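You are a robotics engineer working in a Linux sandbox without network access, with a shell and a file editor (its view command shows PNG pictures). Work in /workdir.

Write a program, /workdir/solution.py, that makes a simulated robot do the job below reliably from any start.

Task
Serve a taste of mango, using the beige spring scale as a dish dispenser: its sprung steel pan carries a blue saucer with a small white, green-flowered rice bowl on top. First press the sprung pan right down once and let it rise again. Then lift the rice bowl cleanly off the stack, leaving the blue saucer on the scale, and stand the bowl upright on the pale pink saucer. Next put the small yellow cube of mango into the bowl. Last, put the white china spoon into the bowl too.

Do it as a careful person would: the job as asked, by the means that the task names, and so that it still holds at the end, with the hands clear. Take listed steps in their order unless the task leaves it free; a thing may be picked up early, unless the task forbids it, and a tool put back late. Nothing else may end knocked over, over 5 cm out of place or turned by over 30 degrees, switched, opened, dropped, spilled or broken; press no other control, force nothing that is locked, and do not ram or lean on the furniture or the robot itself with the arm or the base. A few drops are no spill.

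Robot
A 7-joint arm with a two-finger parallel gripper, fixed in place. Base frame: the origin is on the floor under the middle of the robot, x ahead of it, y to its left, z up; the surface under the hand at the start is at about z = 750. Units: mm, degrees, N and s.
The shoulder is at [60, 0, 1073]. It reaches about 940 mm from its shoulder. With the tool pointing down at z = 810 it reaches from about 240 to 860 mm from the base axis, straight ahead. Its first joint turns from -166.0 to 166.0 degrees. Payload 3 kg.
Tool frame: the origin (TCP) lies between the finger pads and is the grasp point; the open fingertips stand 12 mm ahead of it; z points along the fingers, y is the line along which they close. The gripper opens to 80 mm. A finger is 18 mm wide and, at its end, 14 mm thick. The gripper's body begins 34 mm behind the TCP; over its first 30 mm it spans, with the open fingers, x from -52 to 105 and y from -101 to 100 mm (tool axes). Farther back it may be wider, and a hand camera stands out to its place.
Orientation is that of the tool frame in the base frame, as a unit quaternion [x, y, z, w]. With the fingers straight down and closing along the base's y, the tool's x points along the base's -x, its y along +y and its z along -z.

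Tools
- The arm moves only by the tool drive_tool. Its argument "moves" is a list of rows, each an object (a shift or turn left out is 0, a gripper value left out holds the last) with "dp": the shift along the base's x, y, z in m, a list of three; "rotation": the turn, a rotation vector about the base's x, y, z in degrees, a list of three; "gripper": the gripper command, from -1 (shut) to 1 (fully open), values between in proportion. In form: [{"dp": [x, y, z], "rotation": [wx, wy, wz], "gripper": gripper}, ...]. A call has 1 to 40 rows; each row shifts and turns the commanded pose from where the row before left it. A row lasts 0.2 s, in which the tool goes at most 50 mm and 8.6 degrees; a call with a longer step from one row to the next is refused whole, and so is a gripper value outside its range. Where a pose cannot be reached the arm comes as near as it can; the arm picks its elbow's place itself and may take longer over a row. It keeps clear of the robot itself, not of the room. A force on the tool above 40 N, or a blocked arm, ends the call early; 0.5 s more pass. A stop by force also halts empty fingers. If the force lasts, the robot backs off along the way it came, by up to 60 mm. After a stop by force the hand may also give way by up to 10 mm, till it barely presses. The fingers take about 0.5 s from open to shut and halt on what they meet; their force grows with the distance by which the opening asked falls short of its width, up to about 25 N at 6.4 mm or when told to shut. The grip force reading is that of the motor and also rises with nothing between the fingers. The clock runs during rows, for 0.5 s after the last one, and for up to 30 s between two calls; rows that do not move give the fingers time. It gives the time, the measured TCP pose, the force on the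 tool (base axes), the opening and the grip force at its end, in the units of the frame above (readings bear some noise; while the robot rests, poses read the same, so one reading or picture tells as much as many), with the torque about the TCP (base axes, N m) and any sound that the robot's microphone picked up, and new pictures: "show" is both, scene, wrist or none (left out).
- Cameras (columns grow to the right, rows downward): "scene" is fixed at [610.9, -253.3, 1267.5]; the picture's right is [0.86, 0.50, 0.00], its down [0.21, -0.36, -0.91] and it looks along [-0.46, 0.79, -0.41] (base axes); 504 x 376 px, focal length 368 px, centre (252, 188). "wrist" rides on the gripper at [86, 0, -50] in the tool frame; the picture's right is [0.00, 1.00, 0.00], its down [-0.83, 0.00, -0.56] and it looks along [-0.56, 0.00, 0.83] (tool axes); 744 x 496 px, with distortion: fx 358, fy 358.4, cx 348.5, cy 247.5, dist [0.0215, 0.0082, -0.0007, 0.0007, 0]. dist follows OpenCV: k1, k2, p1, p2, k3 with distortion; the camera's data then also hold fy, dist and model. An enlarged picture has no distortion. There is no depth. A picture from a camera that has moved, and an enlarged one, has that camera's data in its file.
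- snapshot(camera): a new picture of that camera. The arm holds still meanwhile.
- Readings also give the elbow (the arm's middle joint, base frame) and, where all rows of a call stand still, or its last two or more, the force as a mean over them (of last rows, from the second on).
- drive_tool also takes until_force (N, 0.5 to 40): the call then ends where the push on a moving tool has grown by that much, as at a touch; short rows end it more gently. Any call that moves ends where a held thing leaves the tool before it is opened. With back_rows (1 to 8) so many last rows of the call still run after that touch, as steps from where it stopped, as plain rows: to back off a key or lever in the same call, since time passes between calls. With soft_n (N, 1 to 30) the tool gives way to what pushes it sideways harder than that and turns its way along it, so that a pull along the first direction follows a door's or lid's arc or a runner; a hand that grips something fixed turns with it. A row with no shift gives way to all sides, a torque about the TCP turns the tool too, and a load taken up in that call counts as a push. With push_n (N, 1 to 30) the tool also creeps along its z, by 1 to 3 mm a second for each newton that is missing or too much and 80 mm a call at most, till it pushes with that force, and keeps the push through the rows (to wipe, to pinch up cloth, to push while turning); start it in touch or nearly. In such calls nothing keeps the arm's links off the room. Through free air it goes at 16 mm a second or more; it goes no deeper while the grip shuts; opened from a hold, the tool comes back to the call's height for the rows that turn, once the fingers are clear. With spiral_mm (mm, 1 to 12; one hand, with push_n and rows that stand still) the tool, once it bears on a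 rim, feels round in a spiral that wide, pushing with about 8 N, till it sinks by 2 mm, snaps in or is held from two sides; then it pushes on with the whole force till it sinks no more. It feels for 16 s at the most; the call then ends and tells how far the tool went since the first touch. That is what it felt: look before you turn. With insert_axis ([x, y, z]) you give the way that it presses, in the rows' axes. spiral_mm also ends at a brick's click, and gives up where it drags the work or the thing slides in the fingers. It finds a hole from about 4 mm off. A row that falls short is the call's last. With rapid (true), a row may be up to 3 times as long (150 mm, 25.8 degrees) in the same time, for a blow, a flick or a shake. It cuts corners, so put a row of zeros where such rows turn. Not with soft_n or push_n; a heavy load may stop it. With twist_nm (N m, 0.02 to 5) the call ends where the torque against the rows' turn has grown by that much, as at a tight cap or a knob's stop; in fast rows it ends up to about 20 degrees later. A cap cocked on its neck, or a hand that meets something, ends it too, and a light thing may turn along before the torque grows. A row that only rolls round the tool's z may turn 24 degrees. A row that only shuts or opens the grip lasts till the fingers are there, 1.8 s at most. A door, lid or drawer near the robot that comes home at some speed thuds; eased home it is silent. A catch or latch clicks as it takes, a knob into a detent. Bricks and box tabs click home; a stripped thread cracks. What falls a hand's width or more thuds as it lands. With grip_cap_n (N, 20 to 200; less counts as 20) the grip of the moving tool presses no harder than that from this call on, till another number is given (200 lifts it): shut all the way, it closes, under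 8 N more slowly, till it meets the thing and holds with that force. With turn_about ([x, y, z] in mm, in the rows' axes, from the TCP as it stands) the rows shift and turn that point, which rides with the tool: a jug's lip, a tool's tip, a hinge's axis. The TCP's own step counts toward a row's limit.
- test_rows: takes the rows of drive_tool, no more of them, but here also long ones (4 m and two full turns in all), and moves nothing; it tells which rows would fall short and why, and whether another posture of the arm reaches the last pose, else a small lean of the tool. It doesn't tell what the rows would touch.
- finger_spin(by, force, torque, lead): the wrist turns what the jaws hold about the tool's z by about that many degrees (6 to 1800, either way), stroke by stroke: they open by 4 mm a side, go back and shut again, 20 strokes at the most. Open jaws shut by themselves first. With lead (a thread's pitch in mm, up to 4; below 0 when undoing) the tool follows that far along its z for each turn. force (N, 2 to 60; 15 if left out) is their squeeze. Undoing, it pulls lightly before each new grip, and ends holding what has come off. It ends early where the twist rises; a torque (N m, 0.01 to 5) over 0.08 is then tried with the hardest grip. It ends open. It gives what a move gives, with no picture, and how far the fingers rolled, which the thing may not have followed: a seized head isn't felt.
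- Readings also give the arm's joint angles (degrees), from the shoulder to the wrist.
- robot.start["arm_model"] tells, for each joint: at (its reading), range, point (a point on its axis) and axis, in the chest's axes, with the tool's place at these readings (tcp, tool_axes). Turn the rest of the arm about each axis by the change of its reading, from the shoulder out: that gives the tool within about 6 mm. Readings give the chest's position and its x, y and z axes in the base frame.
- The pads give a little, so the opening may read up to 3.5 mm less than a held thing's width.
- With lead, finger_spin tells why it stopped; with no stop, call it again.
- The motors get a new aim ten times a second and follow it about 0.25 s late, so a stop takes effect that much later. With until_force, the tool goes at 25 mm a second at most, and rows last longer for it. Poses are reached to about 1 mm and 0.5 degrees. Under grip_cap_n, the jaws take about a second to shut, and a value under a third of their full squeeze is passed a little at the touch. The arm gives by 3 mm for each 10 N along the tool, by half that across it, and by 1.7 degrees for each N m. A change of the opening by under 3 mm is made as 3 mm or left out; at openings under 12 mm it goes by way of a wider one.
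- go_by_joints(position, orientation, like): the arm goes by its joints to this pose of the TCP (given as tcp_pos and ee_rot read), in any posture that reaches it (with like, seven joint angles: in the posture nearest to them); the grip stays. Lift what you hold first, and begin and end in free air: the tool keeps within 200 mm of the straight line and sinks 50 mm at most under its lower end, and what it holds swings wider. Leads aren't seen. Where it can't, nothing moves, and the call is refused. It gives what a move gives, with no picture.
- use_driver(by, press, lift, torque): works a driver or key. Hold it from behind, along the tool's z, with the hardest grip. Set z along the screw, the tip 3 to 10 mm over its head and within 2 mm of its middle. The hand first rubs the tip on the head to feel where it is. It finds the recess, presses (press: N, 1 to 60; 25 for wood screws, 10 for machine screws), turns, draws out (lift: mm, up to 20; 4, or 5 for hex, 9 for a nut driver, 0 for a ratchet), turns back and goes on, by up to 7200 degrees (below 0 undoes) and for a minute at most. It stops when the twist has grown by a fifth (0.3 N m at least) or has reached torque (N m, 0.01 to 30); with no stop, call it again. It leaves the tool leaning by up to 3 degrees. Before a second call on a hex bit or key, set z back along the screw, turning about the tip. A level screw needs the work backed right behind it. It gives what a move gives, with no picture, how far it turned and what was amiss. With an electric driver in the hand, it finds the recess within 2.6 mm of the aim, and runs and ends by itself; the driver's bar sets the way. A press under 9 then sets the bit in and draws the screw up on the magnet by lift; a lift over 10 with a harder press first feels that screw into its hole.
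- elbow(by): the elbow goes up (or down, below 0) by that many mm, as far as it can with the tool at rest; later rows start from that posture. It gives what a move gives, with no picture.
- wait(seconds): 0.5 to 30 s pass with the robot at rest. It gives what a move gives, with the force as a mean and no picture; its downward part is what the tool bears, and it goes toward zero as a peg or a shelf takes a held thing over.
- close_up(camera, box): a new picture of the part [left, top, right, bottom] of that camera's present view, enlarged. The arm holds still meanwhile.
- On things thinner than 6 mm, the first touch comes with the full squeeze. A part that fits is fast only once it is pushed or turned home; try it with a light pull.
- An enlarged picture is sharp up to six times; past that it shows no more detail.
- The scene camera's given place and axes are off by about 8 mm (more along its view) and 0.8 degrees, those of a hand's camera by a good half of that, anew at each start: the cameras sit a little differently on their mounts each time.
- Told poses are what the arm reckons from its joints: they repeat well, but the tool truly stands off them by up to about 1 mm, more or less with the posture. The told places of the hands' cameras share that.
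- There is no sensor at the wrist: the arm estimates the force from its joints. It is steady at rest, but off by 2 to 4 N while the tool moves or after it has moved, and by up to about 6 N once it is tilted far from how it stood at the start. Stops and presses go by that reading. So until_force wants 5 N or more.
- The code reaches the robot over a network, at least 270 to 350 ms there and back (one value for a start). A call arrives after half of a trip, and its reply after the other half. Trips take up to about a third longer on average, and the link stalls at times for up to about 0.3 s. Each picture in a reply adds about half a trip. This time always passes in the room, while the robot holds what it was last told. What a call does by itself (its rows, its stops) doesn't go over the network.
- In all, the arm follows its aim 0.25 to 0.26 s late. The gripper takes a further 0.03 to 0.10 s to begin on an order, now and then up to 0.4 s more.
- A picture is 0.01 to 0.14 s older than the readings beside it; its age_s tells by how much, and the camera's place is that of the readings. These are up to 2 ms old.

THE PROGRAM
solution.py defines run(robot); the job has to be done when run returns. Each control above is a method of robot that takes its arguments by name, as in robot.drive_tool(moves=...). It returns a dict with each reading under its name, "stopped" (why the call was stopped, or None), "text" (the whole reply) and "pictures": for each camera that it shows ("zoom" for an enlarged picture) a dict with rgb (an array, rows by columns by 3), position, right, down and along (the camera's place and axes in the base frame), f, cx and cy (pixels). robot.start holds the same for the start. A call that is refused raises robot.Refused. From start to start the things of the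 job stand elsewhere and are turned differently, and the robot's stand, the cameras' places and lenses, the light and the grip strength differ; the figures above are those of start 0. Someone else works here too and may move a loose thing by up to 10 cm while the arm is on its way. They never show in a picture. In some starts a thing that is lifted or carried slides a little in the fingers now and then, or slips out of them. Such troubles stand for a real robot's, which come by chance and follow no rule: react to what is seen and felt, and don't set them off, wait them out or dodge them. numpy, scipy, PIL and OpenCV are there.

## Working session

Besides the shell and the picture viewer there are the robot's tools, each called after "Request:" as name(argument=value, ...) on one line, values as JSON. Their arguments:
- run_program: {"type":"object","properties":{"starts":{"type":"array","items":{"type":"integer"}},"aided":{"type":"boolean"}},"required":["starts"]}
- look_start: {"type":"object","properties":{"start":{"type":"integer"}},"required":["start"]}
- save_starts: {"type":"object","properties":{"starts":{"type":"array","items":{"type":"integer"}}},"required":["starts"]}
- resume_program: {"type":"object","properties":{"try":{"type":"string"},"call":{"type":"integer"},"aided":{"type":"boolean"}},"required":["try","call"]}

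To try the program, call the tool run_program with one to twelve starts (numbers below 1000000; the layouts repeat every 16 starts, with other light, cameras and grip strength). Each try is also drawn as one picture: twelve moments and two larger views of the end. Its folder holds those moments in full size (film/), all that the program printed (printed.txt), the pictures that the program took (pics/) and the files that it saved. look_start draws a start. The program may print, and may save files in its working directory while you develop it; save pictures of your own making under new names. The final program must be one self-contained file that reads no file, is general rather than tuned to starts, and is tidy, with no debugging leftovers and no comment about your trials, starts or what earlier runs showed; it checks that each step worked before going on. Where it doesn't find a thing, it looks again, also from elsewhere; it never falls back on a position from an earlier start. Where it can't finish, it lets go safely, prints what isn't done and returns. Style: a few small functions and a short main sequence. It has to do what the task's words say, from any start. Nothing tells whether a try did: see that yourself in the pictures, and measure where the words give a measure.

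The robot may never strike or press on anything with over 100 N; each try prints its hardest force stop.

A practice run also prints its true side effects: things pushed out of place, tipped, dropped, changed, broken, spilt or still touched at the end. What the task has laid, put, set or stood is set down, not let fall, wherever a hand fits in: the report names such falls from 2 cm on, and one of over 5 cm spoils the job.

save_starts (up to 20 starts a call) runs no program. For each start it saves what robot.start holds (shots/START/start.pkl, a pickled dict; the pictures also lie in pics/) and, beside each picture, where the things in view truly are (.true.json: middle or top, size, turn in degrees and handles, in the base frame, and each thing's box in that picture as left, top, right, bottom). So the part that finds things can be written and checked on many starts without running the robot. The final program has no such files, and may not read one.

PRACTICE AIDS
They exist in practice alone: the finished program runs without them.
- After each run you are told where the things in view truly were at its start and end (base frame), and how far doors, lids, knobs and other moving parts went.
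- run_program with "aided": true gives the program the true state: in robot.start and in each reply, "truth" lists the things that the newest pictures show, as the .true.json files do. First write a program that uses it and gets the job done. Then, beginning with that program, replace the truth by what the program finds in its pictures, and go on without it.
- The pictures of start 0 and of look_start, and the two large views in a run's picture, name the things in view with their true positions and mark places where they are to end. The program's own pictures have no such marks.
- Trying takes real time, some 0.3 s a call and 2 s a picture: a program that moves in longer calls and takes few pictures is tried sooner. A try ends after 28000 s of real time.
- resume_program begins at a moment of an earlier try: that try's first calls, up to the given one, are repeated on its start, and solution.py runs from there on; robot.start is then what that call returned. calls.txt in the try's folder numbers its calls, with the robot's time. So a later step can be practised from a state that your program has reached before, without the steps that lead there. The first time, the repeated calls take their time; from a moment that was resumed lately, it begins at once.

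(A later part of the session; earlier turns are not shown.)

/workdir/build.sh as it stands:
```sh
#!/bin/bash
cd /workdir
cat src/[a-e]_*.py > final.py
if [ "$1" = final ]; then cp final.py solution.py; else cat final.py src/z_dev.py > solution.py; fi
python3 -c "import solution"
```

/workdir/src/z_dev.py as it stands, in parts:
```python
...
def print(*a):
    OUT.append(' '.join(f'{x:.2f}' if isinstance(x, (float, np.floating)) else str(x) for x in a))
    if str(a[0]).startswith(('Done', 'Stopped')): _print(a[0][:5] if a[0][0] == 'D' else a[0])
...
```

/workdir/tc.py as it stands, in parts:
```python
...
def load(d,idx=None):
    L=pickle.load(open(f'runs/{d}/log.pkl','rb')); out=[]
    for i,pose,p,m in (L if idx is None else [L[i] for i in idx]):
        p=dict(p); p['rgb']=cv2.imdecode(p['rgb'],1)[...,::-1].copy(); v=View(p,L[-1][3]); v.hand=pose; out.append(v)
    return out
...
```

```bash
cd /workdir && ./build.sh final && cat runs/052*/steps.txt | cut -c1-420
```

```text
0 cap20 28.58:29.8/0.2 28.43:29.8/0.1 28.28:28.0/0.7 28.13:28.0/0.6 27.98:28.0/0.0 27.83:29.0/0.2 27.68:29.0/0.1 27.53:29.0/0.0 27.38:27.6/2.7 -> 27.6/2.6 27.6/3.1
1 cap200 28.64:28.8/0.0 28.49:28.8/0.1 28.34:28.8/0.1 28.19:28.0/0.7 28.04:28.0/0.1 27.89:28.0/0.2 27.74:28.0/0.1 27.59:28.0/0.1 27.44:27.6/2.5 -> 27.8/3.3 27.6/2.2
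2 cap20 28.52:28.6/0.1 28.37:29.6/0.0 28.22:29.6/0.0 28.07:28.6/0.1 27.92:28.0/1.8 -> 28.0/1.3 28.0/1.5
3 cap200 28.64:29.0/0.0 28.49:29.0/0.1 28.34:28.0/0.5 28.19:28.0/0.9 28.04:28.0/0.0 27.89:28.0/0.0 27.74:28.0/0.0 27.59:28.0/0.1 27.44:27.6/2.4 -> 27.8/3.5 27.6/3.6
4 cap20 28.55:29.8/0.0 28.40:29.8/0.1 28.25:29.8/0.0 28.10:28.0/0.8 27.95:29.0/0.0 27.80:29.0/0.2 27.65:28.0/0.0 27.50:27.6/2.7 -> 27.6/1.5 27.6/1.5!
5 cap200 28.56:28.6/0.0 28.41:28.6/0.0 28.26:28.6/0.1 28.11:28.0/1.7 -> 28.0/1.6 28.0/1.3
6 cap20 28.62:28.6/0.1 28.47:29.6/0.1 28.32:29.6/0.0 28.17:29.6/0.0 28.02:28.0/1.3 27.87:29.0/0.1 27.72:29.0/0.1 27.57:29.0/0.0 27.42:27.6/2.8 -> 27.6/3.4 27.6/2.5
7 cap200 28.56:28.6/0.0 28.41:28.6/0.0 28.26:28.6/0.0 28.11:28.0/1.4 27.96:28.0/0.6 27.81:28.0/0.0 27.66:28.0/0.1 27.51:28.0/0.0 27.36:27.6/3.1 -> 27.6/3.1 27.6/3.5
8 cap20 28.58:28.8/0.1 28.43:28.0/0.1 28.28:28.0/0.0 28.13:28.0/0.0 27.98:28.0/0.1 27.83:28.0/0.1 27.68:29.2/0.1 27.53:27.8/3.1 -> 27.8/2.5 27.6/1.6
9 cap200 28.50:28.8/0.0 28.35:28.8/0.0 28.20:28.8/0.1 28.05:28.0/1.5 -> 28.0/1.0 27.8/0.7
10 cap20 28.61:30.0/0.1 28.46:29.0/0.1 28.31:28.0/0.3 28.16:28.0/0.0 28.01:28.0/0.1 27.86:28.0/0.0 27.71:29.2/0.2 27.56:27.8/2.6 -> 27.8/2.6 27.8/2.8!
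11 cap200 28.58:28.8/0.1 28.43:28.8/0.1 28.28:28.0/0.6 28.13:28.0/0.0 27.98:28.0/0.0 27.83:28.0/0.0 27.68:28.0/0.0 27.53:28.0/0.1 27.38:27.6/3.3 -> 27.6/2.8 27.6/2.5!
12 cap20 28.55:29.6/0.1 28.40:29.6/0.0 28.25:29.6/0.0 28.10:28.0/1.3 27.95:28.0/0.0 27.80:29.2/0.0 27.65:29.2/0.1 27.50:27.8/3.0 -> 27.8/3.1 27.8/2.5
13 cap200 28.62:28.8/0.0 28.47:28.8/0.0 28.32:28.8/0.2 28.17:28.0/1.1 28.02:28.0/0.9 27.87:28.0/0.0 27.72:28.0/0.0 27.57:28.0/0.2 27.42:27.8/3.4 -> 27.6/3.6 27.6/3.1
14 cap20 28.55:28.4/0.0 28.40:28.4/0.0 28.25:29.2/0.0 28.10:29.2/0.1 27.95:29.2/0.0 27.80:27.8/3.2 -> 27.8/2.6 27.6/1.2!!
15 cap200 28.57:28.8/0.0 28.42:28.8/0.1 28.27:28.0/1.1 28.12:28.0/0.2 27.97:28.0/0.0 27.82:28.0/0.1 27.67:28.0/0.1 27.52:27.6/2.0 -> 27.8/3.6 27.4/2.1!!
16 cap20 28.52:28.4/0.0 28.37:28.4/0.1 28.22:29.4/0.0 28.07:29.4/0.1 27.92:27.8/2.1 -> 28.0/1.6 28.0/2.1
17 cap200 28.56:29.0/0.0 28.41:28.0/0.2 28.26:28.0/0.1 28.11:28.0/0.1 27.96:28.0/0.0 27.81:28.0/0.1 27.66:28.0/0.1 27.51:27.4/1.5 -> 27.4/1.4 27.4/1.6
18 cap20 28.53:28.4/0.0 28.38:29.6/0.0 28.23:29.6/0.0 28.08:29.6/0.1 27.93:29.6/0.0 27.78:27.6/1.2 27.63:28.0/1.1 -> 28.0/0.3 28.0/0.4
19 cap200 28.54:29.0/0.0 28.39:28.0/0.2 28.24:28.0/0.2 28.09:28.0/0.1 27.94:28.0/0.1 27.79:28.0/0.0 27.64:28.0/0.1 27.49:27.4/1.9 -> 27.4/1.9 27.4/1.5
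20 cap20 28.61:28.4/0.1 28.46:28.4/0.0 28.31:29.4/0.1 28.16:29.4/0.0 28.01:29.4/0.0 27.86:27.6/1.3 27.71:28.8/0.1 27.56:28.0/0.9 27.41:27.4/1.2 27.26:28.4/0.0 27.11:28.4/0.0 26.96:28.4/0.1 26.81:27.2/2.5 -> 27.2/3.3 27.2/2.7
21 cap200 28.54:28.0/0.0 28.39:28.0/0.1 28.24:28.0/0.0 28.09:28.0/0.0 27.94:28.0/0.1 27.79:28.0/0.1 27.64:28.0/0.0 27.49:27.6/1.8 -> 27.4/1.5 27.6/1.6
22 cap20 28.57:28.4/0.1 28.42:29.6/0.0 28.27:29.6/0.0 28.12:29.6/0.1 27.97:27.8/1.5 -> 27.8/1.9 27.8/2.1
23 cap200 28.65:28.8/0.1 28.50:28.8/0.0 28.35:28.0/0.2 28.20:28.0/0.1 28.05:28.0/0.0 27.90:28.0/0.1 27.75:28.0/0.0 27.60:28.0/0.1 27.45:27.4/2.3 -> 27.4/2.0 27.4/1.4
24 cap20 28.64:28.6/0.0 28.49:29.6/0.2 28.34:29.6/0.1 28.19:29.6/0.1 28.04:27.8/0.5 27.89:28.0/0.5 27.74:28.0/0.0 27.59:27.6/1.4 27.44:27.6/1.0 -> 27.8/0.0 27.8/0.1
25 cap200 28.61:28.8/0.0 28.46:28.8/0.0 28.31:27.8/0.0 28.16:27.8/0.0 28.01:27.8/0.1 27.86:27.8/0.0 27.71:27.8/0.1 27.56:27.8/0.1 27.41:27.8/0.2 27.26:26.8/0.0 27.11:26.8/0.1 26.96:26.8/0.0 26.81:26.8/0.1 26.66:26.8/0.1 26.51:26.8/0.1 26.36:25.8/0.1 26.21:25.8/0.0 26.06:25.8/0.0 25.91:25.8/0.0 25.76:25.8/0.0 25.61:25.8/0.0 25.46:25.8/0.0 25.31:24.8/0.1 25.16:24.8/0.0 25.01:24.8/0.0 24.86:24.8/0.1 24.71:24.8/0.0 24.56
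26 cap20 25.64:25.2/0.0 25.49:25.2/0.0 25.34:25.2/0.2 25.19:25.2/0.1 25.04:26.2/0.0 24.89:25.4/0.1 24.74:24.4/0.1 24.59:24.4/0.1 24.44:24.4/0.1 24.29:24.4/0.1 24.14:25.4/0.1 23.99:25.4/0.1 23.84:24.0/3.0 -> 24.0/3.0 23.8/2.0
27 cap200 25.60:25.8/0.0 25.45:25.8/0.0 25.30:25.8/0.0 25.15:24.8/0.1 25.00:24.8/0.0 24.85:24.8/0.1 24.70:24.8/0.1 24.55:24.8/0.1 24.40:24.8/0.1 24.25:24.2/1.9 -> 24.2/2.2 24.0/1.2
28 cap20 25.58:27.0/0.2 25.43:25.0/0.0 25.28:25.0/0.0 25.13:25.0/0.0 24.98:26.0/0.1 24.83:25.2/0.0 24.68:26.0/0.2 24.53:24.4/0.0 24.38:24.4/0.2 24.23:25.2/0.1 24.08:25.2/0.0 23.93:25.2/0.1 23.78:24.0/2.6 -> 24.0/3.0 24.0/3.5!
29 cap200 25.70:26.0/0.0 25.55:25.2/0.0 25.40:25.2/0.2 25.25:25.2/0.0 25.10:25.2/0.0 24.95:25.2/0.1 24.80:25.2/0.0 24.65:25.2/0.1 24.50:24.4/1.0 24.35:24.4/0.0 24.20:24.4/0.0 24.05:24.4/0.1 23.90:24.4/0.0 23.75:24.0/3.7 -> 23.6/1.5 23.8/2.2!
30 cap20 25.13:24.8/0.1 24.98:24.8/0.0 24.83:24.8/0.1 24.68:25.8/0.1 24.53:25.8/0.1 24.38:25.8/0.0 24.23:24.2/2.2 -> 24.2/1.4 24.2/2.2
```

```bash
cd /workdir && sed -n 26p runs/052*/steps.txt; echo; for f in exp_bite.py exp_bite2.py exp_bite3.py exp_bite4.py; do echo "## $f"; cat $f; done; ls runs | tail -30; ls shots | head -3; python3 - <<'EOF'
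import json,glob
f=sorted(glob.glob('/workdir/shots/*/pics/*wrist*.true.json')+glob.glob('/workdir/shots/*/*wrist*.true.json')+glob.glob('/workdir/shots/*/pics/*scene*.true.json'))
for x in f[:40]:
    d=json.load(open(x))
    t=d if isinstance(d,list) else d.get('things',d)
    for e in t:
        if 'mango' in json.dumps(e): print(x,e); raise SystemExit
EOF
```

```text
25 cap200 28.61:28.8/0.0 28.46:28.8/0.0 28.31:27.8/0.0 28.16:27.8/0.0 28.01:27.8/0.1 27.86:27.8/0.0 27.71:27.8/0.1 27.56:27.8/0.1 27.41:27.8/0.2 27.26:26.8/0.0 27.11:26.8/0.1 26.96:26.8/0.0 26.81:26.8/0.1 26.66:26.8/0.1 26.51:26.8/0.1 26.36:25.8/0.1 26.21:25.8/0.0 26.06:25.8/0.0 25.91:25.8/0.0 25.76:25.8/0.0 25.61:25.8/0.0 25.46:25.8/0.0 25.31:24.8/0.1 25.16:24.8/0.0 25.01:24.8/0.0 24.86:24.8/0.1 24.71:24.8/0.0 24.56:24.8/0.1 24.41:24.8/0.1 24.26:24.2/2.1 -> 24.2/1.6 24.2/1.5

## exp_bite.py
import numpy as np
def g(o, **k): return dict(gripper=float(o/40-1), **k)
def run(robot):
    rnd=np.random.default_rng(SEED); w=28.1; e=[1e-5,0,0]
    def touch():
        nonlocal w
        o=w-0.2
        for _ in range(40):
            r=robot.drive_tool(moves=[g(o+5),{},{},g(o),{},{}], grip_cap_n=200)
            if r['gripper_force']>0.35 or r['finger_gap']-o>0.42: break
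            o=min(o-0.1, r['finger_gap']-0.45)
        w=r['finger_gap']+r['gripper_force']/3.6
    V={'plain':lambda o:dict(moves=[g(o)],grip_cap_n=200),
       'cap':lambda o:dict(moves=[g(o)],grip_cap_n=20),
       }
    for k in range(90):
        n=list(V)[k%2]; o=w-1.4; w0=w
        t=robot.drive_tool(moves=[g(o+6),{},{}])['clock']
        r=robot.drive_tool(**V[n](o)); r2=robot.wait(seconds=1)
        touch()
        print(f"{n[0]} {r2['gripper_force']}" + (f" DENT {w0:.1f}>{w:.1f}" if w<w0-0.5 else ''), end='\n' if k%6==5 else ' ')
        if w<16: break
## exp_bite2.py

class _End(Exception): pass
def g(o, **k): return dict(gripper=float(o/40-1), **k)
def squeeze_lightly(arm):
    robot=arm.robot; w=32.8
    def touch():
        nonlocal w
        o=w-0.2
        for _ in range(60):
            r=robot.drive_tool(moves=[g(o+5),{},{},g(o),{},{}], grip_cap_n=20)
            if r['gripper_force']>0.9: break
            o=min(o-0.1, r['finger_gap']-0.6)
        w=min(w, r['finger_gap']+r['gripper_force']/3.3) if w<32.5 else r['finger_gap']+r['gripper_force']/3.3
        return r
    touch(); print('width', round(w,1)); out=[]
    for k in range(80):
        cap=(200,20)[k%2]; o=w-1.4
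        robot.drive_tool(moves=[g(o+6),{},{}], grip_cap_n=cap)
        robot.drive_tool(moves=[g(o)]); r=robot.wait(seconds=0.5); s=f"{'pc'[k%2]}{r['gripper_force']:.0f}"
        if r['gripper_force']<0.9 or r['gripper_force']>8:
            w0=w; w=33; w=w0-0.3; touch(); s+=f' DENT({w0:.1f}>{w:.1f})'
        out.append(s)
        if w<17: break
    print(' '.join(out)); arm.grip(48); raise _End
_r=run
def run(robot):
    try: _r(robot)
    except _End: pass
## exp_bite3.py

class _End(Exception): pass
import inspect
_sq = squeeze_lightly
def squeeze_lightly(arm):
    rnd=np.random.default_rng(0); out=[]; log=[]; grip=arm.grip
    def spy(*o): grip(*o); log.append(o[-1])
    arm.grip=spy
    _sq(arm); top=log[-1]+1.0
    for k in range(25):
        opening, step, pressed = top+rnd.uniform(0,.2), 0.2, False
        while opening > 22:
            arm.grip(opening + 5, opening)
            force = arm.reading["gripper_force"]
            if force > (0.9 if pressed else 2.2): break
            pressed, step = force > 0.9, 0.1 if force > 0.4 else step
            if not pressed: opening -= step
        arm.shift(8, 8); arm.shift(4,4); f=arm.robot.wait(seconds=1)['gripper_force']; arm.shift(-12,6)
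        out.append(f'{opening:.1f}:{force}/{f}'); arm.grip(40)
    print(f'first {top-1:.1f}', ' '.join(out)); arm.grip(48); raise _End
_r=run
def run(robot):
    try: _r(robot)
    except _End: pass
## exp_bite4.py
import numpy as np
def g(o, **k): return dict(gripper=float(o/40-1), **k)
def run(robot):
    rnd=np.random.default_rng(SEED); top=28.2; t=robot.start['clock']; n={k:[0,0,[]] for k in VARIANTS}
    for k in range(TRIALS):
        name=list(VARIANTS)[k%len(VARIANTS)]; up,cap,pause=VARIANTS[name]
        opening, pressed, log = top+rnd.uniform(0,.1), False, []
        while opening > 13:
            r=robot.drive_tool(moves=[g(opening+up)]+[{}]*pause+[g(opening),{},{}], grip_cap_n=cap)
            f=r['gripper_force']; log.append(f"{opening:.1f}:{r['finger_gap']}/{f}({r['clock']-t:.0f})"); t=r['clock']
            if f > (0.9 if pressed else 2.2): break
            pressed=f>0.9
            if not pressed: opening -= 0.1 if top-opening<0.9 else 0.2
        n[name][0]+=1; n[name][2].append(f)
        if k and (opening<top-1.0 or f>8): n[name][1]+=1; print(k,name,f'DENT {top-0.2-opening:.1f}',' '.join(log[:8]))
        if k==0 or opening<top-1.0: top=opening+0.2
        if top<15: break
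    print({k:(v[0],v[1],np.percentile(v[2],[10,50,90]).round(1).tolist()) for k,v in n.items()}, top)
    robot.drive_tool(moves=[g(48),{}])
040_start8007
041_start8007
042_start8007
043_start8007
044_start2
044_start48
044_start50
045_start2
045_start48
045_start56
045_start8007
046_start48
047_start48
048_start9008
049_start20018
049_start9008
050_start108007
050_start119016
050_start130025
050_start141034
050_start152043
050_start31000
050_start42001
050_start53002
050_start64003
050_start75004
050_start86005
050_start97006
051_start152043
052_start152043
0
1
10
/workdir/shots/0/pics/000_scene.true.json {'name': 'mango piece', 'centre': [199.0, 541.0, 762.0], 'size': [32.0, 28.0, 24.0], 'yaw': -156.0, 'tilt': 0, 'foot_top_z': [750.0, 774.0], 'box': [261, 216, 273, 228]}
```

```bash
cd /workdir && awk 'NR>=378 && NR<=410 {printf "%s:%.1f ", $1, $2-p} {p=$2}' runs/052*/calls.txt; cat > exp_peek.py <<'EOF'
import numpy as np
def mango(r): return [(t['centre'],t['size'],t.get('tilt')) for t in r.get('truth',[]) if 'mango' in t['name']]
def run(robot):
    r=robot.start; print(r['tcp_pos'], r['finger_gap'], r['gripper_force'], r['stopped'], mango(r))
    r=robot.snapshot(camera='wrist'); print(mango(r))
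    for _ in range(3):
        r=robot.wait(seconds=0.5); print(r['finger_gap'], r['gripper_force'], mango(r))
EOF
cp exp_peek.py solution.py
```

```text
378:2.5 379:2.0 380:2.9 381:2.2 382:2.3 383:2.8 384:1.6 385:2.4 386:2.4 387:2.1 388:2.2 389:2.0 390:2.4 391:2.4 392:2.4 393:2.0 394:3.4 395:2.2 396:2.4 397:0.9 398:2.9 399:1.6 400:2.4 401:2.6 402:2.4 403:2.4 404:2.4 405:2.4 406:2.7 407:2.2 408:2.4 409:2.0 410:2.0 
```

Request:
resume_program(try="052_start152043", call=393, aided=true)

```text
start 152043: the program ran to its end; ended at 890 s after 4 calls; force stops 1, the hardest at 40 N; side effects: mango piece1 broken; picture: runs/053_start152043/film.png
truly, at the start (base frame, mm): spring scale pan middle [424.0, 566.0, 951.0], slid to 2.2 (shut 0.0, open 22.0); green-flowered rice bowl middle [424.0, 566.0, 979.0], turned -135.0 degrees; melamine saucer middle [554.0, 238.0, 761.0], turned -44.0 degrees; mango piece middle [121.0, 554.0, 762.0], turned 13.0 degrees; china spoon middle [215.0, 461.0, 757.0], turned 161.0 degrees; melamine saucer middle [424.0, 566.0, 958.0], turned -135.0 degrees
truly, at the end (base frame, mm): spring scale pan middle [424.0, 566.0, 952.0], slid to 0.6 (shut 0.0, open 22.0); mango piece middle [121.0, 604.0, 758.0], turned 13.0 degrees; china spoon middle [215.0, 461.0, 757.0], turned 161.0 degrees; melamine saucer middle [424.0, 566.0, 960.0], turned -135.0 degrees; spring scale needle middle [376.0, 608.0, 857.0], turned to 10.0 degrees (shut 0.0, open 360.0); spring scale middle [424.0, 566.0, 833.0], turned -135.0 degrees; orange half middle [288.0, 829.0, 771.0], turned -135.0 degrees; small steel tray middle [262.0, 856.0, 757.0], turned -135.0 degrees; orange half middle [235.0, 882.0, 771.0], turned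 -135.0 degrees
truly, parts that move: spring scale pan slides from 0 (shut) to 22 (open) mm: 2.2 at the start, 0.6 to 2.2 on the way, 0.6 at the end; spring scale needle turns from 0 (shut) to 360 (open) degrees: 10 at the start, 10 to 10 on the way, 10 at the end
[124.0, 522.0, 850.9] 27.2 0.1 None [([121.0, 604.0, 758.0], [32.0, 28.0, 24.0], 0)]
[([121.0, 604.0, 758.0], [32.0, 28.0, 24.0], 0)]
27.2 0.0 [([121.0, 604.0, 758.0], [32.0, 28.0, 24.0], 0)]
27.2 0.1 [([121.0, 604.0, 758.0], [32.0, 28.0, 24.0], 0)]
27.2 0.0 [([121.0, 604.0, 758.0], [32.0, 28.0, 24.0], 0)]
```

```bash
cd /workdir && ./build.sh final && cmp solution.py final.py && wc -l solution.py && awk 'length>125' solution.py | wc -l && grep -n "print(\|open(\|truth\|pickle" solution.py; ls runs | tail -4
```

```text
899 solution.py
0
896:        print("Done: the bowl stands on the pink saucer with the mango and the spoon in it.")
898:        print(f"Stopped, as {trouble}. Not done: {'; '.join(name for name, _ in steps)}.")
050_start97006
051_start152043
052_start152043
053_start152043
```

Request:
run_program(starts=[200000,210002,220004,230006,240013,250015,260001,270003,280005,290007,300009,310012])

```text
start 200000: the program ran to its end; ended at 275 s after 127 calls; force stops 0; side effects: none; picture: runs/054_start200000/film.png
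truly, at the start (base frame, mm): spring scale pan middle [354.0, 636.0, 951.0], slid to 2.2 (shut 0.0, open 22.0); green-flowered rice bowl middle [354.0, 636.0, 979.0], turned -135.0 degrees; melamine saucer middle [379.0, 283.0, 761.0], turned 93.0 degrees; mango piece middle [199.0, 541.0, 762.0], turned -156.0 degrees; china spoon middle [11.0, 733.0, 757.0], turned -138.0 degrees; melamine saucer middle [354.0, 636.0, 958.0], turned -135.0 degrees
truly, at the end (base frame, mm): spring scale pan middle [354.0, 637.0, 952.0], slid to 0.6 (shut 0.0, open 22.0); green-flowered rice bowl middle [377.0, 283.0, 782.0], turned -128.0 degrees; melamine saucer middle [379.0, 283.0, 761.0], turned 93.0 degrees; mango piece middle [377.0, 284.0, 770.0], turned -155.0 degrees; china spoon middle [394.0, 294.0, 803.0], turned -144.0 degrees; melamine saucer middle [354.0, 636.0, 960.0], turned -135.0 degrees; spring scale needle middle [306.0, 679.0, 857.0], turned to 10.0 degrees (shut 0.0, open 360.0); spring scale middle [354.0, 637.0, 833.0], turned -135.0 degrees
truly, parts that move: spring scale pan slides from 0 (shut) to 22 (open) mm: 2.2 at the start, 0.6 to 22 on the way, 0.6 at the end; spring scale needle turns from 0 (shut) to 360 (open) degrees: 35.2 at the start, 10 to 356.4 on the way, 10 at the end; salad spinner crank turns from 0 (shut) to 360 (open) degrees: 0 at the start, 0 to 0 on the way, 0 at the end
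Done: the bowl stands on the pink saucer with the mango and the spoon in it.

start 210002: the program ran to its end; ended at 290 s after 134 calls; force stops 0; side effects: none; picture: runs/054_start210002/film.png
truly, at the start (base frame, mm): spring scale pan middle [318.0, 601.0, 951.0], slid to 2.2 (shut 0.0, open 22.0); green-flowered rice bowl middle [318.0, 601.0, 979.0], turned -135.0 degrees; melamine saucer middle [252.0, 309.0, 761.0], turned 69.0 degrees; mango piece middle [172.0, 651.0, 762.0], turned 54.0 degrees; china spoon middle [28.0, 529.0, 757.0], turned -9.0 degrees; melamine saucer middle [318.0, 601.0, 958.0], turned -135.0 degrees
truly, at the end (base frame, mm): spring scale pan middle [318.0, 601.0, 952.0], slid to 0.6 (shut 0.0, open 22.0); green-flowered rice bowl middle [252.0, 307.0, 782.0], turned -127.0 degrees; melamine saucer middle [252.0, 309.0, 761.0], turned 69.0 degrees; mango piece middle [247.0, 306.0, 770.0], turned 16.0 degrees; china spoon middle [234.0, 310.0, 802.0], turned -11.0 degrees; melamine saucer middle [318.0, 601.0, 960.0], turned -135.0 degrees; spring scale needle middle [270.0, 644.0, 857.0], turned to 10.0 degrees (shut 0.0, open 360.0); spring scale middle [318.0, 601.0, 833.0], turned -135.0 degrees
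truly, parts that move: spring scale pan slides from 0 (shut) to 22 (open) mm: 2.2 at the start, 0.6 to 22 on the way, 0.6 at the end; spring scale needle turns from 0 (shut) to 360 (open) degrees: 35.2 at the start, 10 to 356.4 on the way, 10 at the end; salad spinner crank turns from 0 (shut) to 360 (open) degrees: 0 at the start, 0 to 0 on the way, 0 at the end
Done: the bowl stands on the pink saucer with the mango and the spoon in it.

start 220004: the program ran to its end; ended at 291 s after 126 calls; force stops 0; side effects: none; picture: runs/054_start220004/film.png
truly, at the start (base frame, mm): spring scale pan middle [354.0, 566.0, 951.0], slid to 2.2 (shut 0.0, open 22.0); green-flowered rice bowl middle [354.0, 566.0, 979.0], turned -135.0 degrees; melamine saucer middle [441.0, 181.0, 761.0], turned -11.0 degrees; mango piece middle [59.0, 583.0, 762.0], turned -74.0 degrees; china spoon middle [163.0, 682.0, 757.0], turned 179.0 degrees; melamine saucer middle [354.0, 566.0, 958.0], turned -135.0 degrees
truly, at the end (base frame, mm): spring scale pan middle [354.0, 566.0, 952.0], slid to 0.6 (shut 0.0, open 22.0); green-flowered rice bowl middle [440.0, 179.0, 782.0], turned -128.0 degrees; melamine saucer middle [441.0, 181.0, 761.0], turned -11.0 degrees; mango piece middle [436.0, 177.0, 770.0], turned -73.0 degrees; china spoon middle [465.0, 172.0, 805.0], turned 169.0 degrees; melamine saucer middle [354.0, 566.0, 960.0], turned -135.0 degrees; spring scale middle [354.0, 566.0, 833.0], turned -135.0 degrees
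truly, parts that move: spring scale pan slides from 0 (shut) to 22 (open) mm: 2.2 at the start, 0.6 to 22 on the way, 0.6 at the end; spring scale needle turns from 0 (shut) to 360 (open) degrees: 35.2 at the start, 35.2 to 35.2 on the way, 35.2 at the end; salad spinner crank turns from 0 (shut) to 360 (open) degrees: 0 at the start, 0 to 0 on the way, 0 at the end; salad spinner lid turns from 0 (shut) to 100 (open) degrees: -0 at the start, -0 to -0 on the way, -0 at the end
Done: the bowl stands on the pink saucer with the mango and the spoon in it.

start 230006: the program ran to its end; ended at 288 s after 127 calls; force stops 0; side effects: none; picture: runs/054_start230006/film.png
truly, at the start (base frame, mm): spring scale pan middle [424.0, 566.0, 951.0], slid to 2.2 (shut 0.0, open 22.0); green-flowered rice bowl middle [424.0, 566.0, 979.0], turned -135.0 degrees; melamine saucer middle [439.0, 196.0, 761.0], turned 161.0 degrees; mango piece middle [288.0, 582.0, 762.0], turned 54.0 degrees; china spoon middle [263.0, 373.0, 757.0], turned -7.0 degrees; melamine saucer middle [424.0, 566.0, 958.0], turned -135.0 degrees
truly, at the end (base frame, mm): spring scale pan middle [424.0, 566.0, 952.0], slid to 0.6 (shut 0.0, open 22.0); green-flowered rice bowl middle [438.0, 194.0, 782.0], turned -132.0 degrees; melamine saucer middle [439.0, 196.0, 761.0], turned 161.0 degrees; mango piece middle [434.0, 194.0, 770.0], turned 40.0 degrees; china spoon middle [421.0, 194.0, 802.0], turned -17.0 degrees; melamine saucer middle [424.0, 566.0, 960.0], turned -135.0 degrees; spring scale needle middle [376.0, 608.0, 857.0], turned to 10.0 degrees (shut 0.0, open 360.0); spring scale middle [424.0, 566.0, 833.0], turned -135.0 degrees
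truly, parts that move: spring scale pan slides from 0 (shut) to 22 (open) mm: 2.2 at the start, 0.6 to 22 on the way, 0.6 at the end; spring scale needle turns from 0 (shut) to 360 (open) degrees: 35.2 at the start, 10 to 356.4 on the way, 10 at the end; salad spinner crank turns from 0 (shut) to 360 (open) degrees: 0 at the start, 0 to 0 on the way, 0 at the end
Done: the bowl stands on the pink saucer with the mango and the spoon in it.

start 240013: the program ran to its end; ended at 280 s after 129 calls; force stops 0; side effects: none; picture: runs/054_start240013/film.png
truly, at the start (base frame, mm): spring scale pan middle [389.0, 601.0, 951.0], slid to 2.2 (shut 0.0, open 22.0); green-flowered rice bowl middle [389.0, 601.0, 979.0], turned -135.0 degrees; melamine saucer middle [488.0, 202.0, 761.0], turned 156.0 degrees; mango piece middle [290.0, 337.0, 762.0], turned -138.0 degrees; china spoon middle [126.0, 701.0, 757.0], turned 141.0 degrees; melamine saucer middle [389.0, 601.0, 958.0], turned -135.0 degrees
truly, at the end (base frame, mm): spring scale pan middle [389.0, 601.0, 952.0], slid to 0.6 (shut 0.0, open 22.0); green-flowered rice bowl middle [488.0, 202.0, 782.0], turned -135.0 degrees; melamine saucer middle [489.0, 202.0, 761.0], turned 156.0 degrees; mango piece middle [490.0, 199.0, 770.0], turned -141.0 degrees; china spoon middle [507.0, 196.0, 802.0], turned 140.0 degrees; melamine saucer middle [389.0, 601.0, 960.0], turned -135.0 degrees; spring scale middle [389.0, 601.0, 833.0], turned -135.0 degrees
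truly, parts that move: spring scale pan slides from 0 (shut) to 22 (open) mm: 2.2 at the start, 0.6 to 22 on the way, 0.6 at the end; spring scale needle turns from 0 (shut) to 360 (open) degrees: 35.2 at the start, 35.2 to 35.2 on the way, 35.2 at the end; salad spinner crank turns from 0 (shut) to 360 (open) degrees: 0 at the start, 0 to 0 on the way, 0 at the end
Done: the bowl stands on the pink saucer with the mango and the spoon in it.

start 250015: the program ran to its end; ended at 225 s after 108 calls; force stops 0; side effects: none; picture: runs/054_start250015/film.png
truly, at the start (base frame, mm): spring scale pan middle [424.0, 566.0, 951.0], slid to 2.2 (shut 0.0, open 22.0); green-flowered rice bowl middle [424.0, 566.0, 979.0], turned -135.0 degrees; melamine saucer middle [607.0, 135.0, 761.0], turned 40.0 degrees; mango piece middle [348.0, 429.0, 762.0], turned -23.0 degrees; china spoon middle [182.0, 622.0, 757.0], turned 63.0 degrees; melamine saucer middle [424.0, 566.0, 958.0], turned -135.0 degrees
truly, at the end (base frame, mm): spring scale pan middle [424.0, 566.0, 952.0], slid to 0.6 (shut 0.0, open 22.0); green-flowered rice bowl middle [606.0, 133.0, 782.0], turned -132.0 degrees; melamine saucer middle [607.0, 135.0, 761.0], turned 40.0 degrees; mango piece middle [604.0, 130.0, 770.0], turned -26.0 degrees; china spoon middle [600.0, 117.0, 801.0], turned 59.0 degrees; melamine saucer middle [424.0, 566.0, 960.0], turned -135.0 degrees; spring scale middle [424.0, 566.0, 833.0], turned -135.0 degrees
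truly, parts that move: spring scale pan slides from 0 (shut) to 22 (open) mm: 2.2 at the start, 0.6 to 22 on the way, 0.6 at the end; spring scale needle turns from 0 (shut) to 360 (open) degrees: 35.2 at the start, 10 to 35.2 on the way, 10 at the end; salad spinner crank turns from 0 (shut) to 360 (open) degrees: 0 at the start, 0 to 0 on the way, 0 at the end
Done: the bowl stands on the pink saucer with the mango and the spoon in it.

start 260001: the program ran to its end; ended at 225 s after 101 calls; force stops 0; side effects: none; picture: runs/054_start260001/film.png
truly, at the start (base frame, mm): spring scale pan middle [424.0, 636.0, 951.0], slid to 2.2 (shut 0.0, open 22.0); green-flowered rice bowl middle [424.0, 636.0, 979.0], turned -135.0 degrees; melamine saucer middle [505.0, 317.0, 761.0], turned 32.0 degrees; mango piece middle [308.0, 485.0, 762.0], turned 139.0 degrees; china spoon middle [189.0, 739.0, 757.0], turned -28.0 degrees; melamine saucer middle [424.0, 636.0, 958.0], turned -135.0 degrees
truly, at the end (base frame, mm): spring scale pan middle [424.0, 637.0, 952.0], slid to 0.6 (shut 0.0, open 22.0); green-flowered rice bowl middle [504.0, 319.0, 782.0], turned -133.0 degrees; melamine saucer middle [505.0, 317.0, 761.0], turned 32.0 degrees; mango piece middle [502.0, 319.0, 770.0], turned 143.0 degrees; china spoon middle [489.0, 325.0, 802.0], turned -25.0 degrees; melamine saucer middle [424.0, 637.0, 960.0], turned -135.0 degrees
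truly, parts that move: spring scale pan slides from 0 (shut) to 22 (open) mm: 2.2 at the start, 0.6 to 22 on the way, 0.6 at the end; spring scale needle turns from 0 (shut) to 360 (open) degrees: 35.2 at the start, 10 to 356.4 on the way, 10 at the end; salad spinner crank turns from 0 (shut) to 360 (open) degrees: 0 at the start, 0 to 0 on the way, 0 at the end
Done: the bowl stands on the pink saucer with the mango and the spoon in it.

start 270003: the program ran to its end; ended at 221 s after 98 calls; force stops 0; side effects: none; picture: runs/054_start270003/film.png
truly, at the start (base frame, mm): spring scale pan middle [424.0, 636.0, 951.0], slid to 2.2 (shut 0.0, open 22.0); green-flowered rice bowl middle [424.0, 636.0, 979.0], turned -135.0 degrees; melamine saucer middle [436.0, 330.0, 761.0], turned -112.0 degrees; mango piece middle [244.0, 675.0, 762.0], turned 85.0 degrees; china spoon middle [193.0, 528.0, 757.0], turned -174.0 degrees; melamine saucer middle [424.0, 636.0, 958.0], turned -135.0 degrees
truly, at the end (base frame, mm): spring scale pan middle [424.0, 636.0, 952.0], slid to 0.6 (shut 0.0, open 22.0); green-flowered rice bowl middle [434.0, 333.0, 782.0], turned -132.0 degrees; melamine saucer middle [436.0, 330.0, 761.0], turned -112.0 degrees; mango piece middle [439.0, 332.0, 770.0], turned 90.0 degrees; china spoon middle [451.0, 333.0, 801.0], turned -171.0 degrees; melamine saucer middle [424.0, 637.0, 960.0], turned -135.0 degrees
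truly, parts that move: spring scale pan slides from 0 (shut) to 22 (open) mm: 2.2 at the start, 0.6 to 22 on the way, 0.6 at the end; spring scale needle turns from 0 (shut) to 360 (open) degrees: 35.2 at the start, 10 to 356.4 on the way, 10 at the end; salad spinner crank turns from 0 (shut) to 360 (open) degrees: 0 at the start, 0 to 0 on the way, 0 at the end
Done: the bowl stands on the pink saucer with the mango and the spoon in it.

start 280005: the program ran to its end; ended at 294 s after 127 calls; force stops 0; side effects: none; picture: runs/054_start280005/film.png
truly, at the start (base frame, mm): spring scale pan middle [460.0, 601.0, 951.0], slid to 2.2 (shut 0.0, open 22.0); green-flowered rice bowl middle [460.0, 601.0, 979.0], turned -135.0 degrees; melamine saucer middle [513.0, 325.0, 761.0], turned 140.0 degrees; mango piece middle [296.0, 705.0, 762.0], turned 37.0 degrees; china spoon middle [276.0, 617.0, 757.0], turned -26.0 degrees; melamine saucer middle [460.0, 601.0, 958.0], turned -135.0 degrees
truly, at the end (base frame, mm): spring scale pan middle [460.0, 601.0, 952.0], slid to 0.6 (shut 0.0, open 22.0); green-flowered rice bowl middle [514.0, 326.0, 782.0], turned -132.0 degrees; melamine saucer middle [513.0, 325.0, 761.0], turned 140.0 degrees; mango piece middle [510.0, 325.0, 770.0], turned 23.0 degrees; china spoon middle [495.0, 334.0, 803.0], turned -24.0 degrees; melamine saucer middle [460.0, 601.0, 960.0], turned -135.0 degrees
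truly, parts that move: spring scale pan slides from 0 (shut) to 22 (open) mm: 2.2 at the start, 0.6 to 22 on the way, 0.6 at the end; spring scale needle turns from 0 (shut) to 360 (open) degrees: 35.2 at the start, 10 to 35.2 on the way, 10 at the end; salad spinner crank turns from 0 (shut) to 360 (open) degrees: 0 at the start, 0 to 0 on the way, 0 at the end
Done: the bowl stands on the pink saucer with the mango and the spoon in it.

start 290007: the program ran to its end; ended at 290 s after 125 calls; force stops 0; side effects: none; picture: runs/054_start290007/film.png
truly, at the start (base frame, mm): spring scale pan middle [389.0, 672.0, 951.0], slid to 2.2 (shut 0.0, open 22.0); green-flowered rice bowl middle [389.0, 672.0, 979.0], turned -135.0 degrees; melamine saucer middle [487.0, 298.0, 761.0], turned 89.0 degrees; mango piece middle [142.0, 713.0, 762.0], turned 6.0 degrees; china spoon middle [53.0, 675.0, 757.0], turned -76.0 degrees; melamine saucer middle [389.0, 672.0, 958.0], turned -135.0 degrees
truly, at the end (base frame, mm): spring scale pan middle [389.0, 672.0, 952.0], slid to 0.6 (shut 0.0, open 22.0); green-flowered rice bowl middle [488.0, 297.0, 782.0], turned -135.0 degrees; melamine saucer middle [488.0, 298.0, 761.0], turned 89.0 degrees; mango piece middle [486.0, 297.0, 770.0], turned -1.0 degrees; china spoon middle [482.0, 314.0, 802.0], turned -72.0 degrees; melamine saucer middle [389.0, 672.0, 960.0], turned -135.0 degrees
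truly, parts that move: spring scale pan slides from 0 (shut) to 22 (open) mm: 2.2 at the start, 0.6 to 22 on the way, 0.6 at the end; spring scale needle turns from 0 (shut) to 360 (open) degrees: 35.2 at the start, 35.2 to 35.2 on the way, 35.2 at the end; salad spinner crank turns from 0 (shut) to 360 (open) degrees: 0 at the start, 0 to 0 on the way, 0 at the end
Done: the bowl stands on the pink saucer with the mango and the spoon in it.

start 300009: the program ran to its end; ended at 485 s after 314 calls; force stops 0; side effects: scale was pushed out of place; picture: runs/054_start300009/film.png
truly, at the start (base frame, mm): spring scale pan middle [424.0, 636.0, 951.0], slid to 2.2 (shut 0.0, open 22.0); green-flowered rice bowl middle [424.0, 636.0, 979.0], turned -135.0 degrees; melamine saucer middle [458.0, 233.0, 761.0], turned 48.0 degrees; mango piece middle [241.0, 459.0, 762.0], turned 62.0 degrees; china spoon middle [234.0, 723.0, 757.0], turned 120.0 degrees; melamine saucer middle [424.0, 636.0, 958.0], turned -135.0 degrees
truly, at the end (base frame, mm): spring scale pan middle [443.0, 475.0, 952.0], slid to 0.6 (shut 0.0, open 22.0); green-flowered rice bowl middle [457.0, 236.0, 782.0], turned -133.0 degrees; melamine saucer middle [459.0, 234.0, 761.0], turned 48.0 degrees; mango piece middle [455.0, 237.0, 770.0], turned 61.0 degrees; china spoon middle [301.0, 737.0, 757.0], turned 110.0 degrees; melamine saucer middle [417.0, 480.0, 962.0], turned -100.0 degrees; orange half middle [288.0, 899.0, 771.0], turned -135.0 degrees; small steel tray middle [262.0, 926.0, 757.0], turned -135.0 degrees; orange half middle [235.0, 953.0, 771.0], turned -135.0 degrees; spring scale middle [443.0, 475.0, 833.0], turned -110.0 degrees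; stone mortar middle [644.0, 520.0, 798.0], turned -134.0 degrees; citrus press ram middle [431.0, 1153.0, 1033.0], slid to 0.0 (shut 0.0, open 75.0)
truly, parts that move: spring scale pan slides from 0 (shut) to 22 (open) mm: 2.2 at the start, 0.5 to 22 on the way, 0.6 at the end; spring scale needle turns from 0 (shut) to 360 (open) degrees: 35.2 at the start, 8.2 to 35.2 on the way, 10.1 at the end; salad spinner crank turns from 0 (shut) to 360 (open) degrees: 0 at the start, 0 to 0 on the way, 0 at the end; citrus press ram slides from 0 (shut) to 75 (open) mm: 0 at the start, 0 to 0 on the way, 0 at the end
Stopped, as the hand found no clear way to the bowl. Not done: put the spoon into the bowl.

start 310012: the program ran to its end; ended at 297 s after 128 calls; force stops 0; side effects: none; picture: runs/054_start310012/film.png
truly, at the start (base frame, mm): spring scale pan middle [389.0, 601.0, 951.0], slid to 2.2 (shut 0.0, open 22.0); green-flowered rice bowl middle [389.0, 601.0, 979.0], turned -135.0 degrees; melamine saucer middle [478.0, 216.0, 761.0], turned -106.0 degrees; mango piece middle [301.0, 658.0, 762.0], turned 146.0 degrees; china spoon middle [179.0, 771.0, 757.0], turned -65.0 degrees; melamine saucer middle [389.0, 601.0, 958.0], turned -135.0 degrees
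truly, at the end (base frame, mm): spring scale pan middle [389.0, 601.0, 952.0], slid to 0.6 (shut 0.0, open 22.0); green-flowered rice bowl middle [477.0, 216.0, 782.0], turned -136.0 degrees; melamine saucer middle [478.0, 216.0, 761.0], turned -106.0 degrees; mango piece middle [473.0, 218.0, 770.0], turned 169.0 degrees; china spoon middle [468.0, 231.0, 803.0], turned -59.0 degrees; melamine saucer middle [389.0, 601.0, 960.0], turned -135.0 degrees; spring scale middle [389.0, 601.0, 833.0], turned -135.0 degrees
truly, parts that move: spring scale pan slides from 0 (shut) to 22 (open) mm: 2.2 at the start, 0.6 to 22 on the way, 0.6 at the end; spring scale needle turns from 0 (shut) to 360 (open) degrees: 35.2 at the start, 10 to 35.2 on the way, 10 at the end; salad spinner crank turns from 0 (shut) to 360 (open) degrees: 0 at the start, 0 to 0 on the way, 0 at the end
Done: the bowl stands on the pink saucer with the mango and the spoon in it.
```

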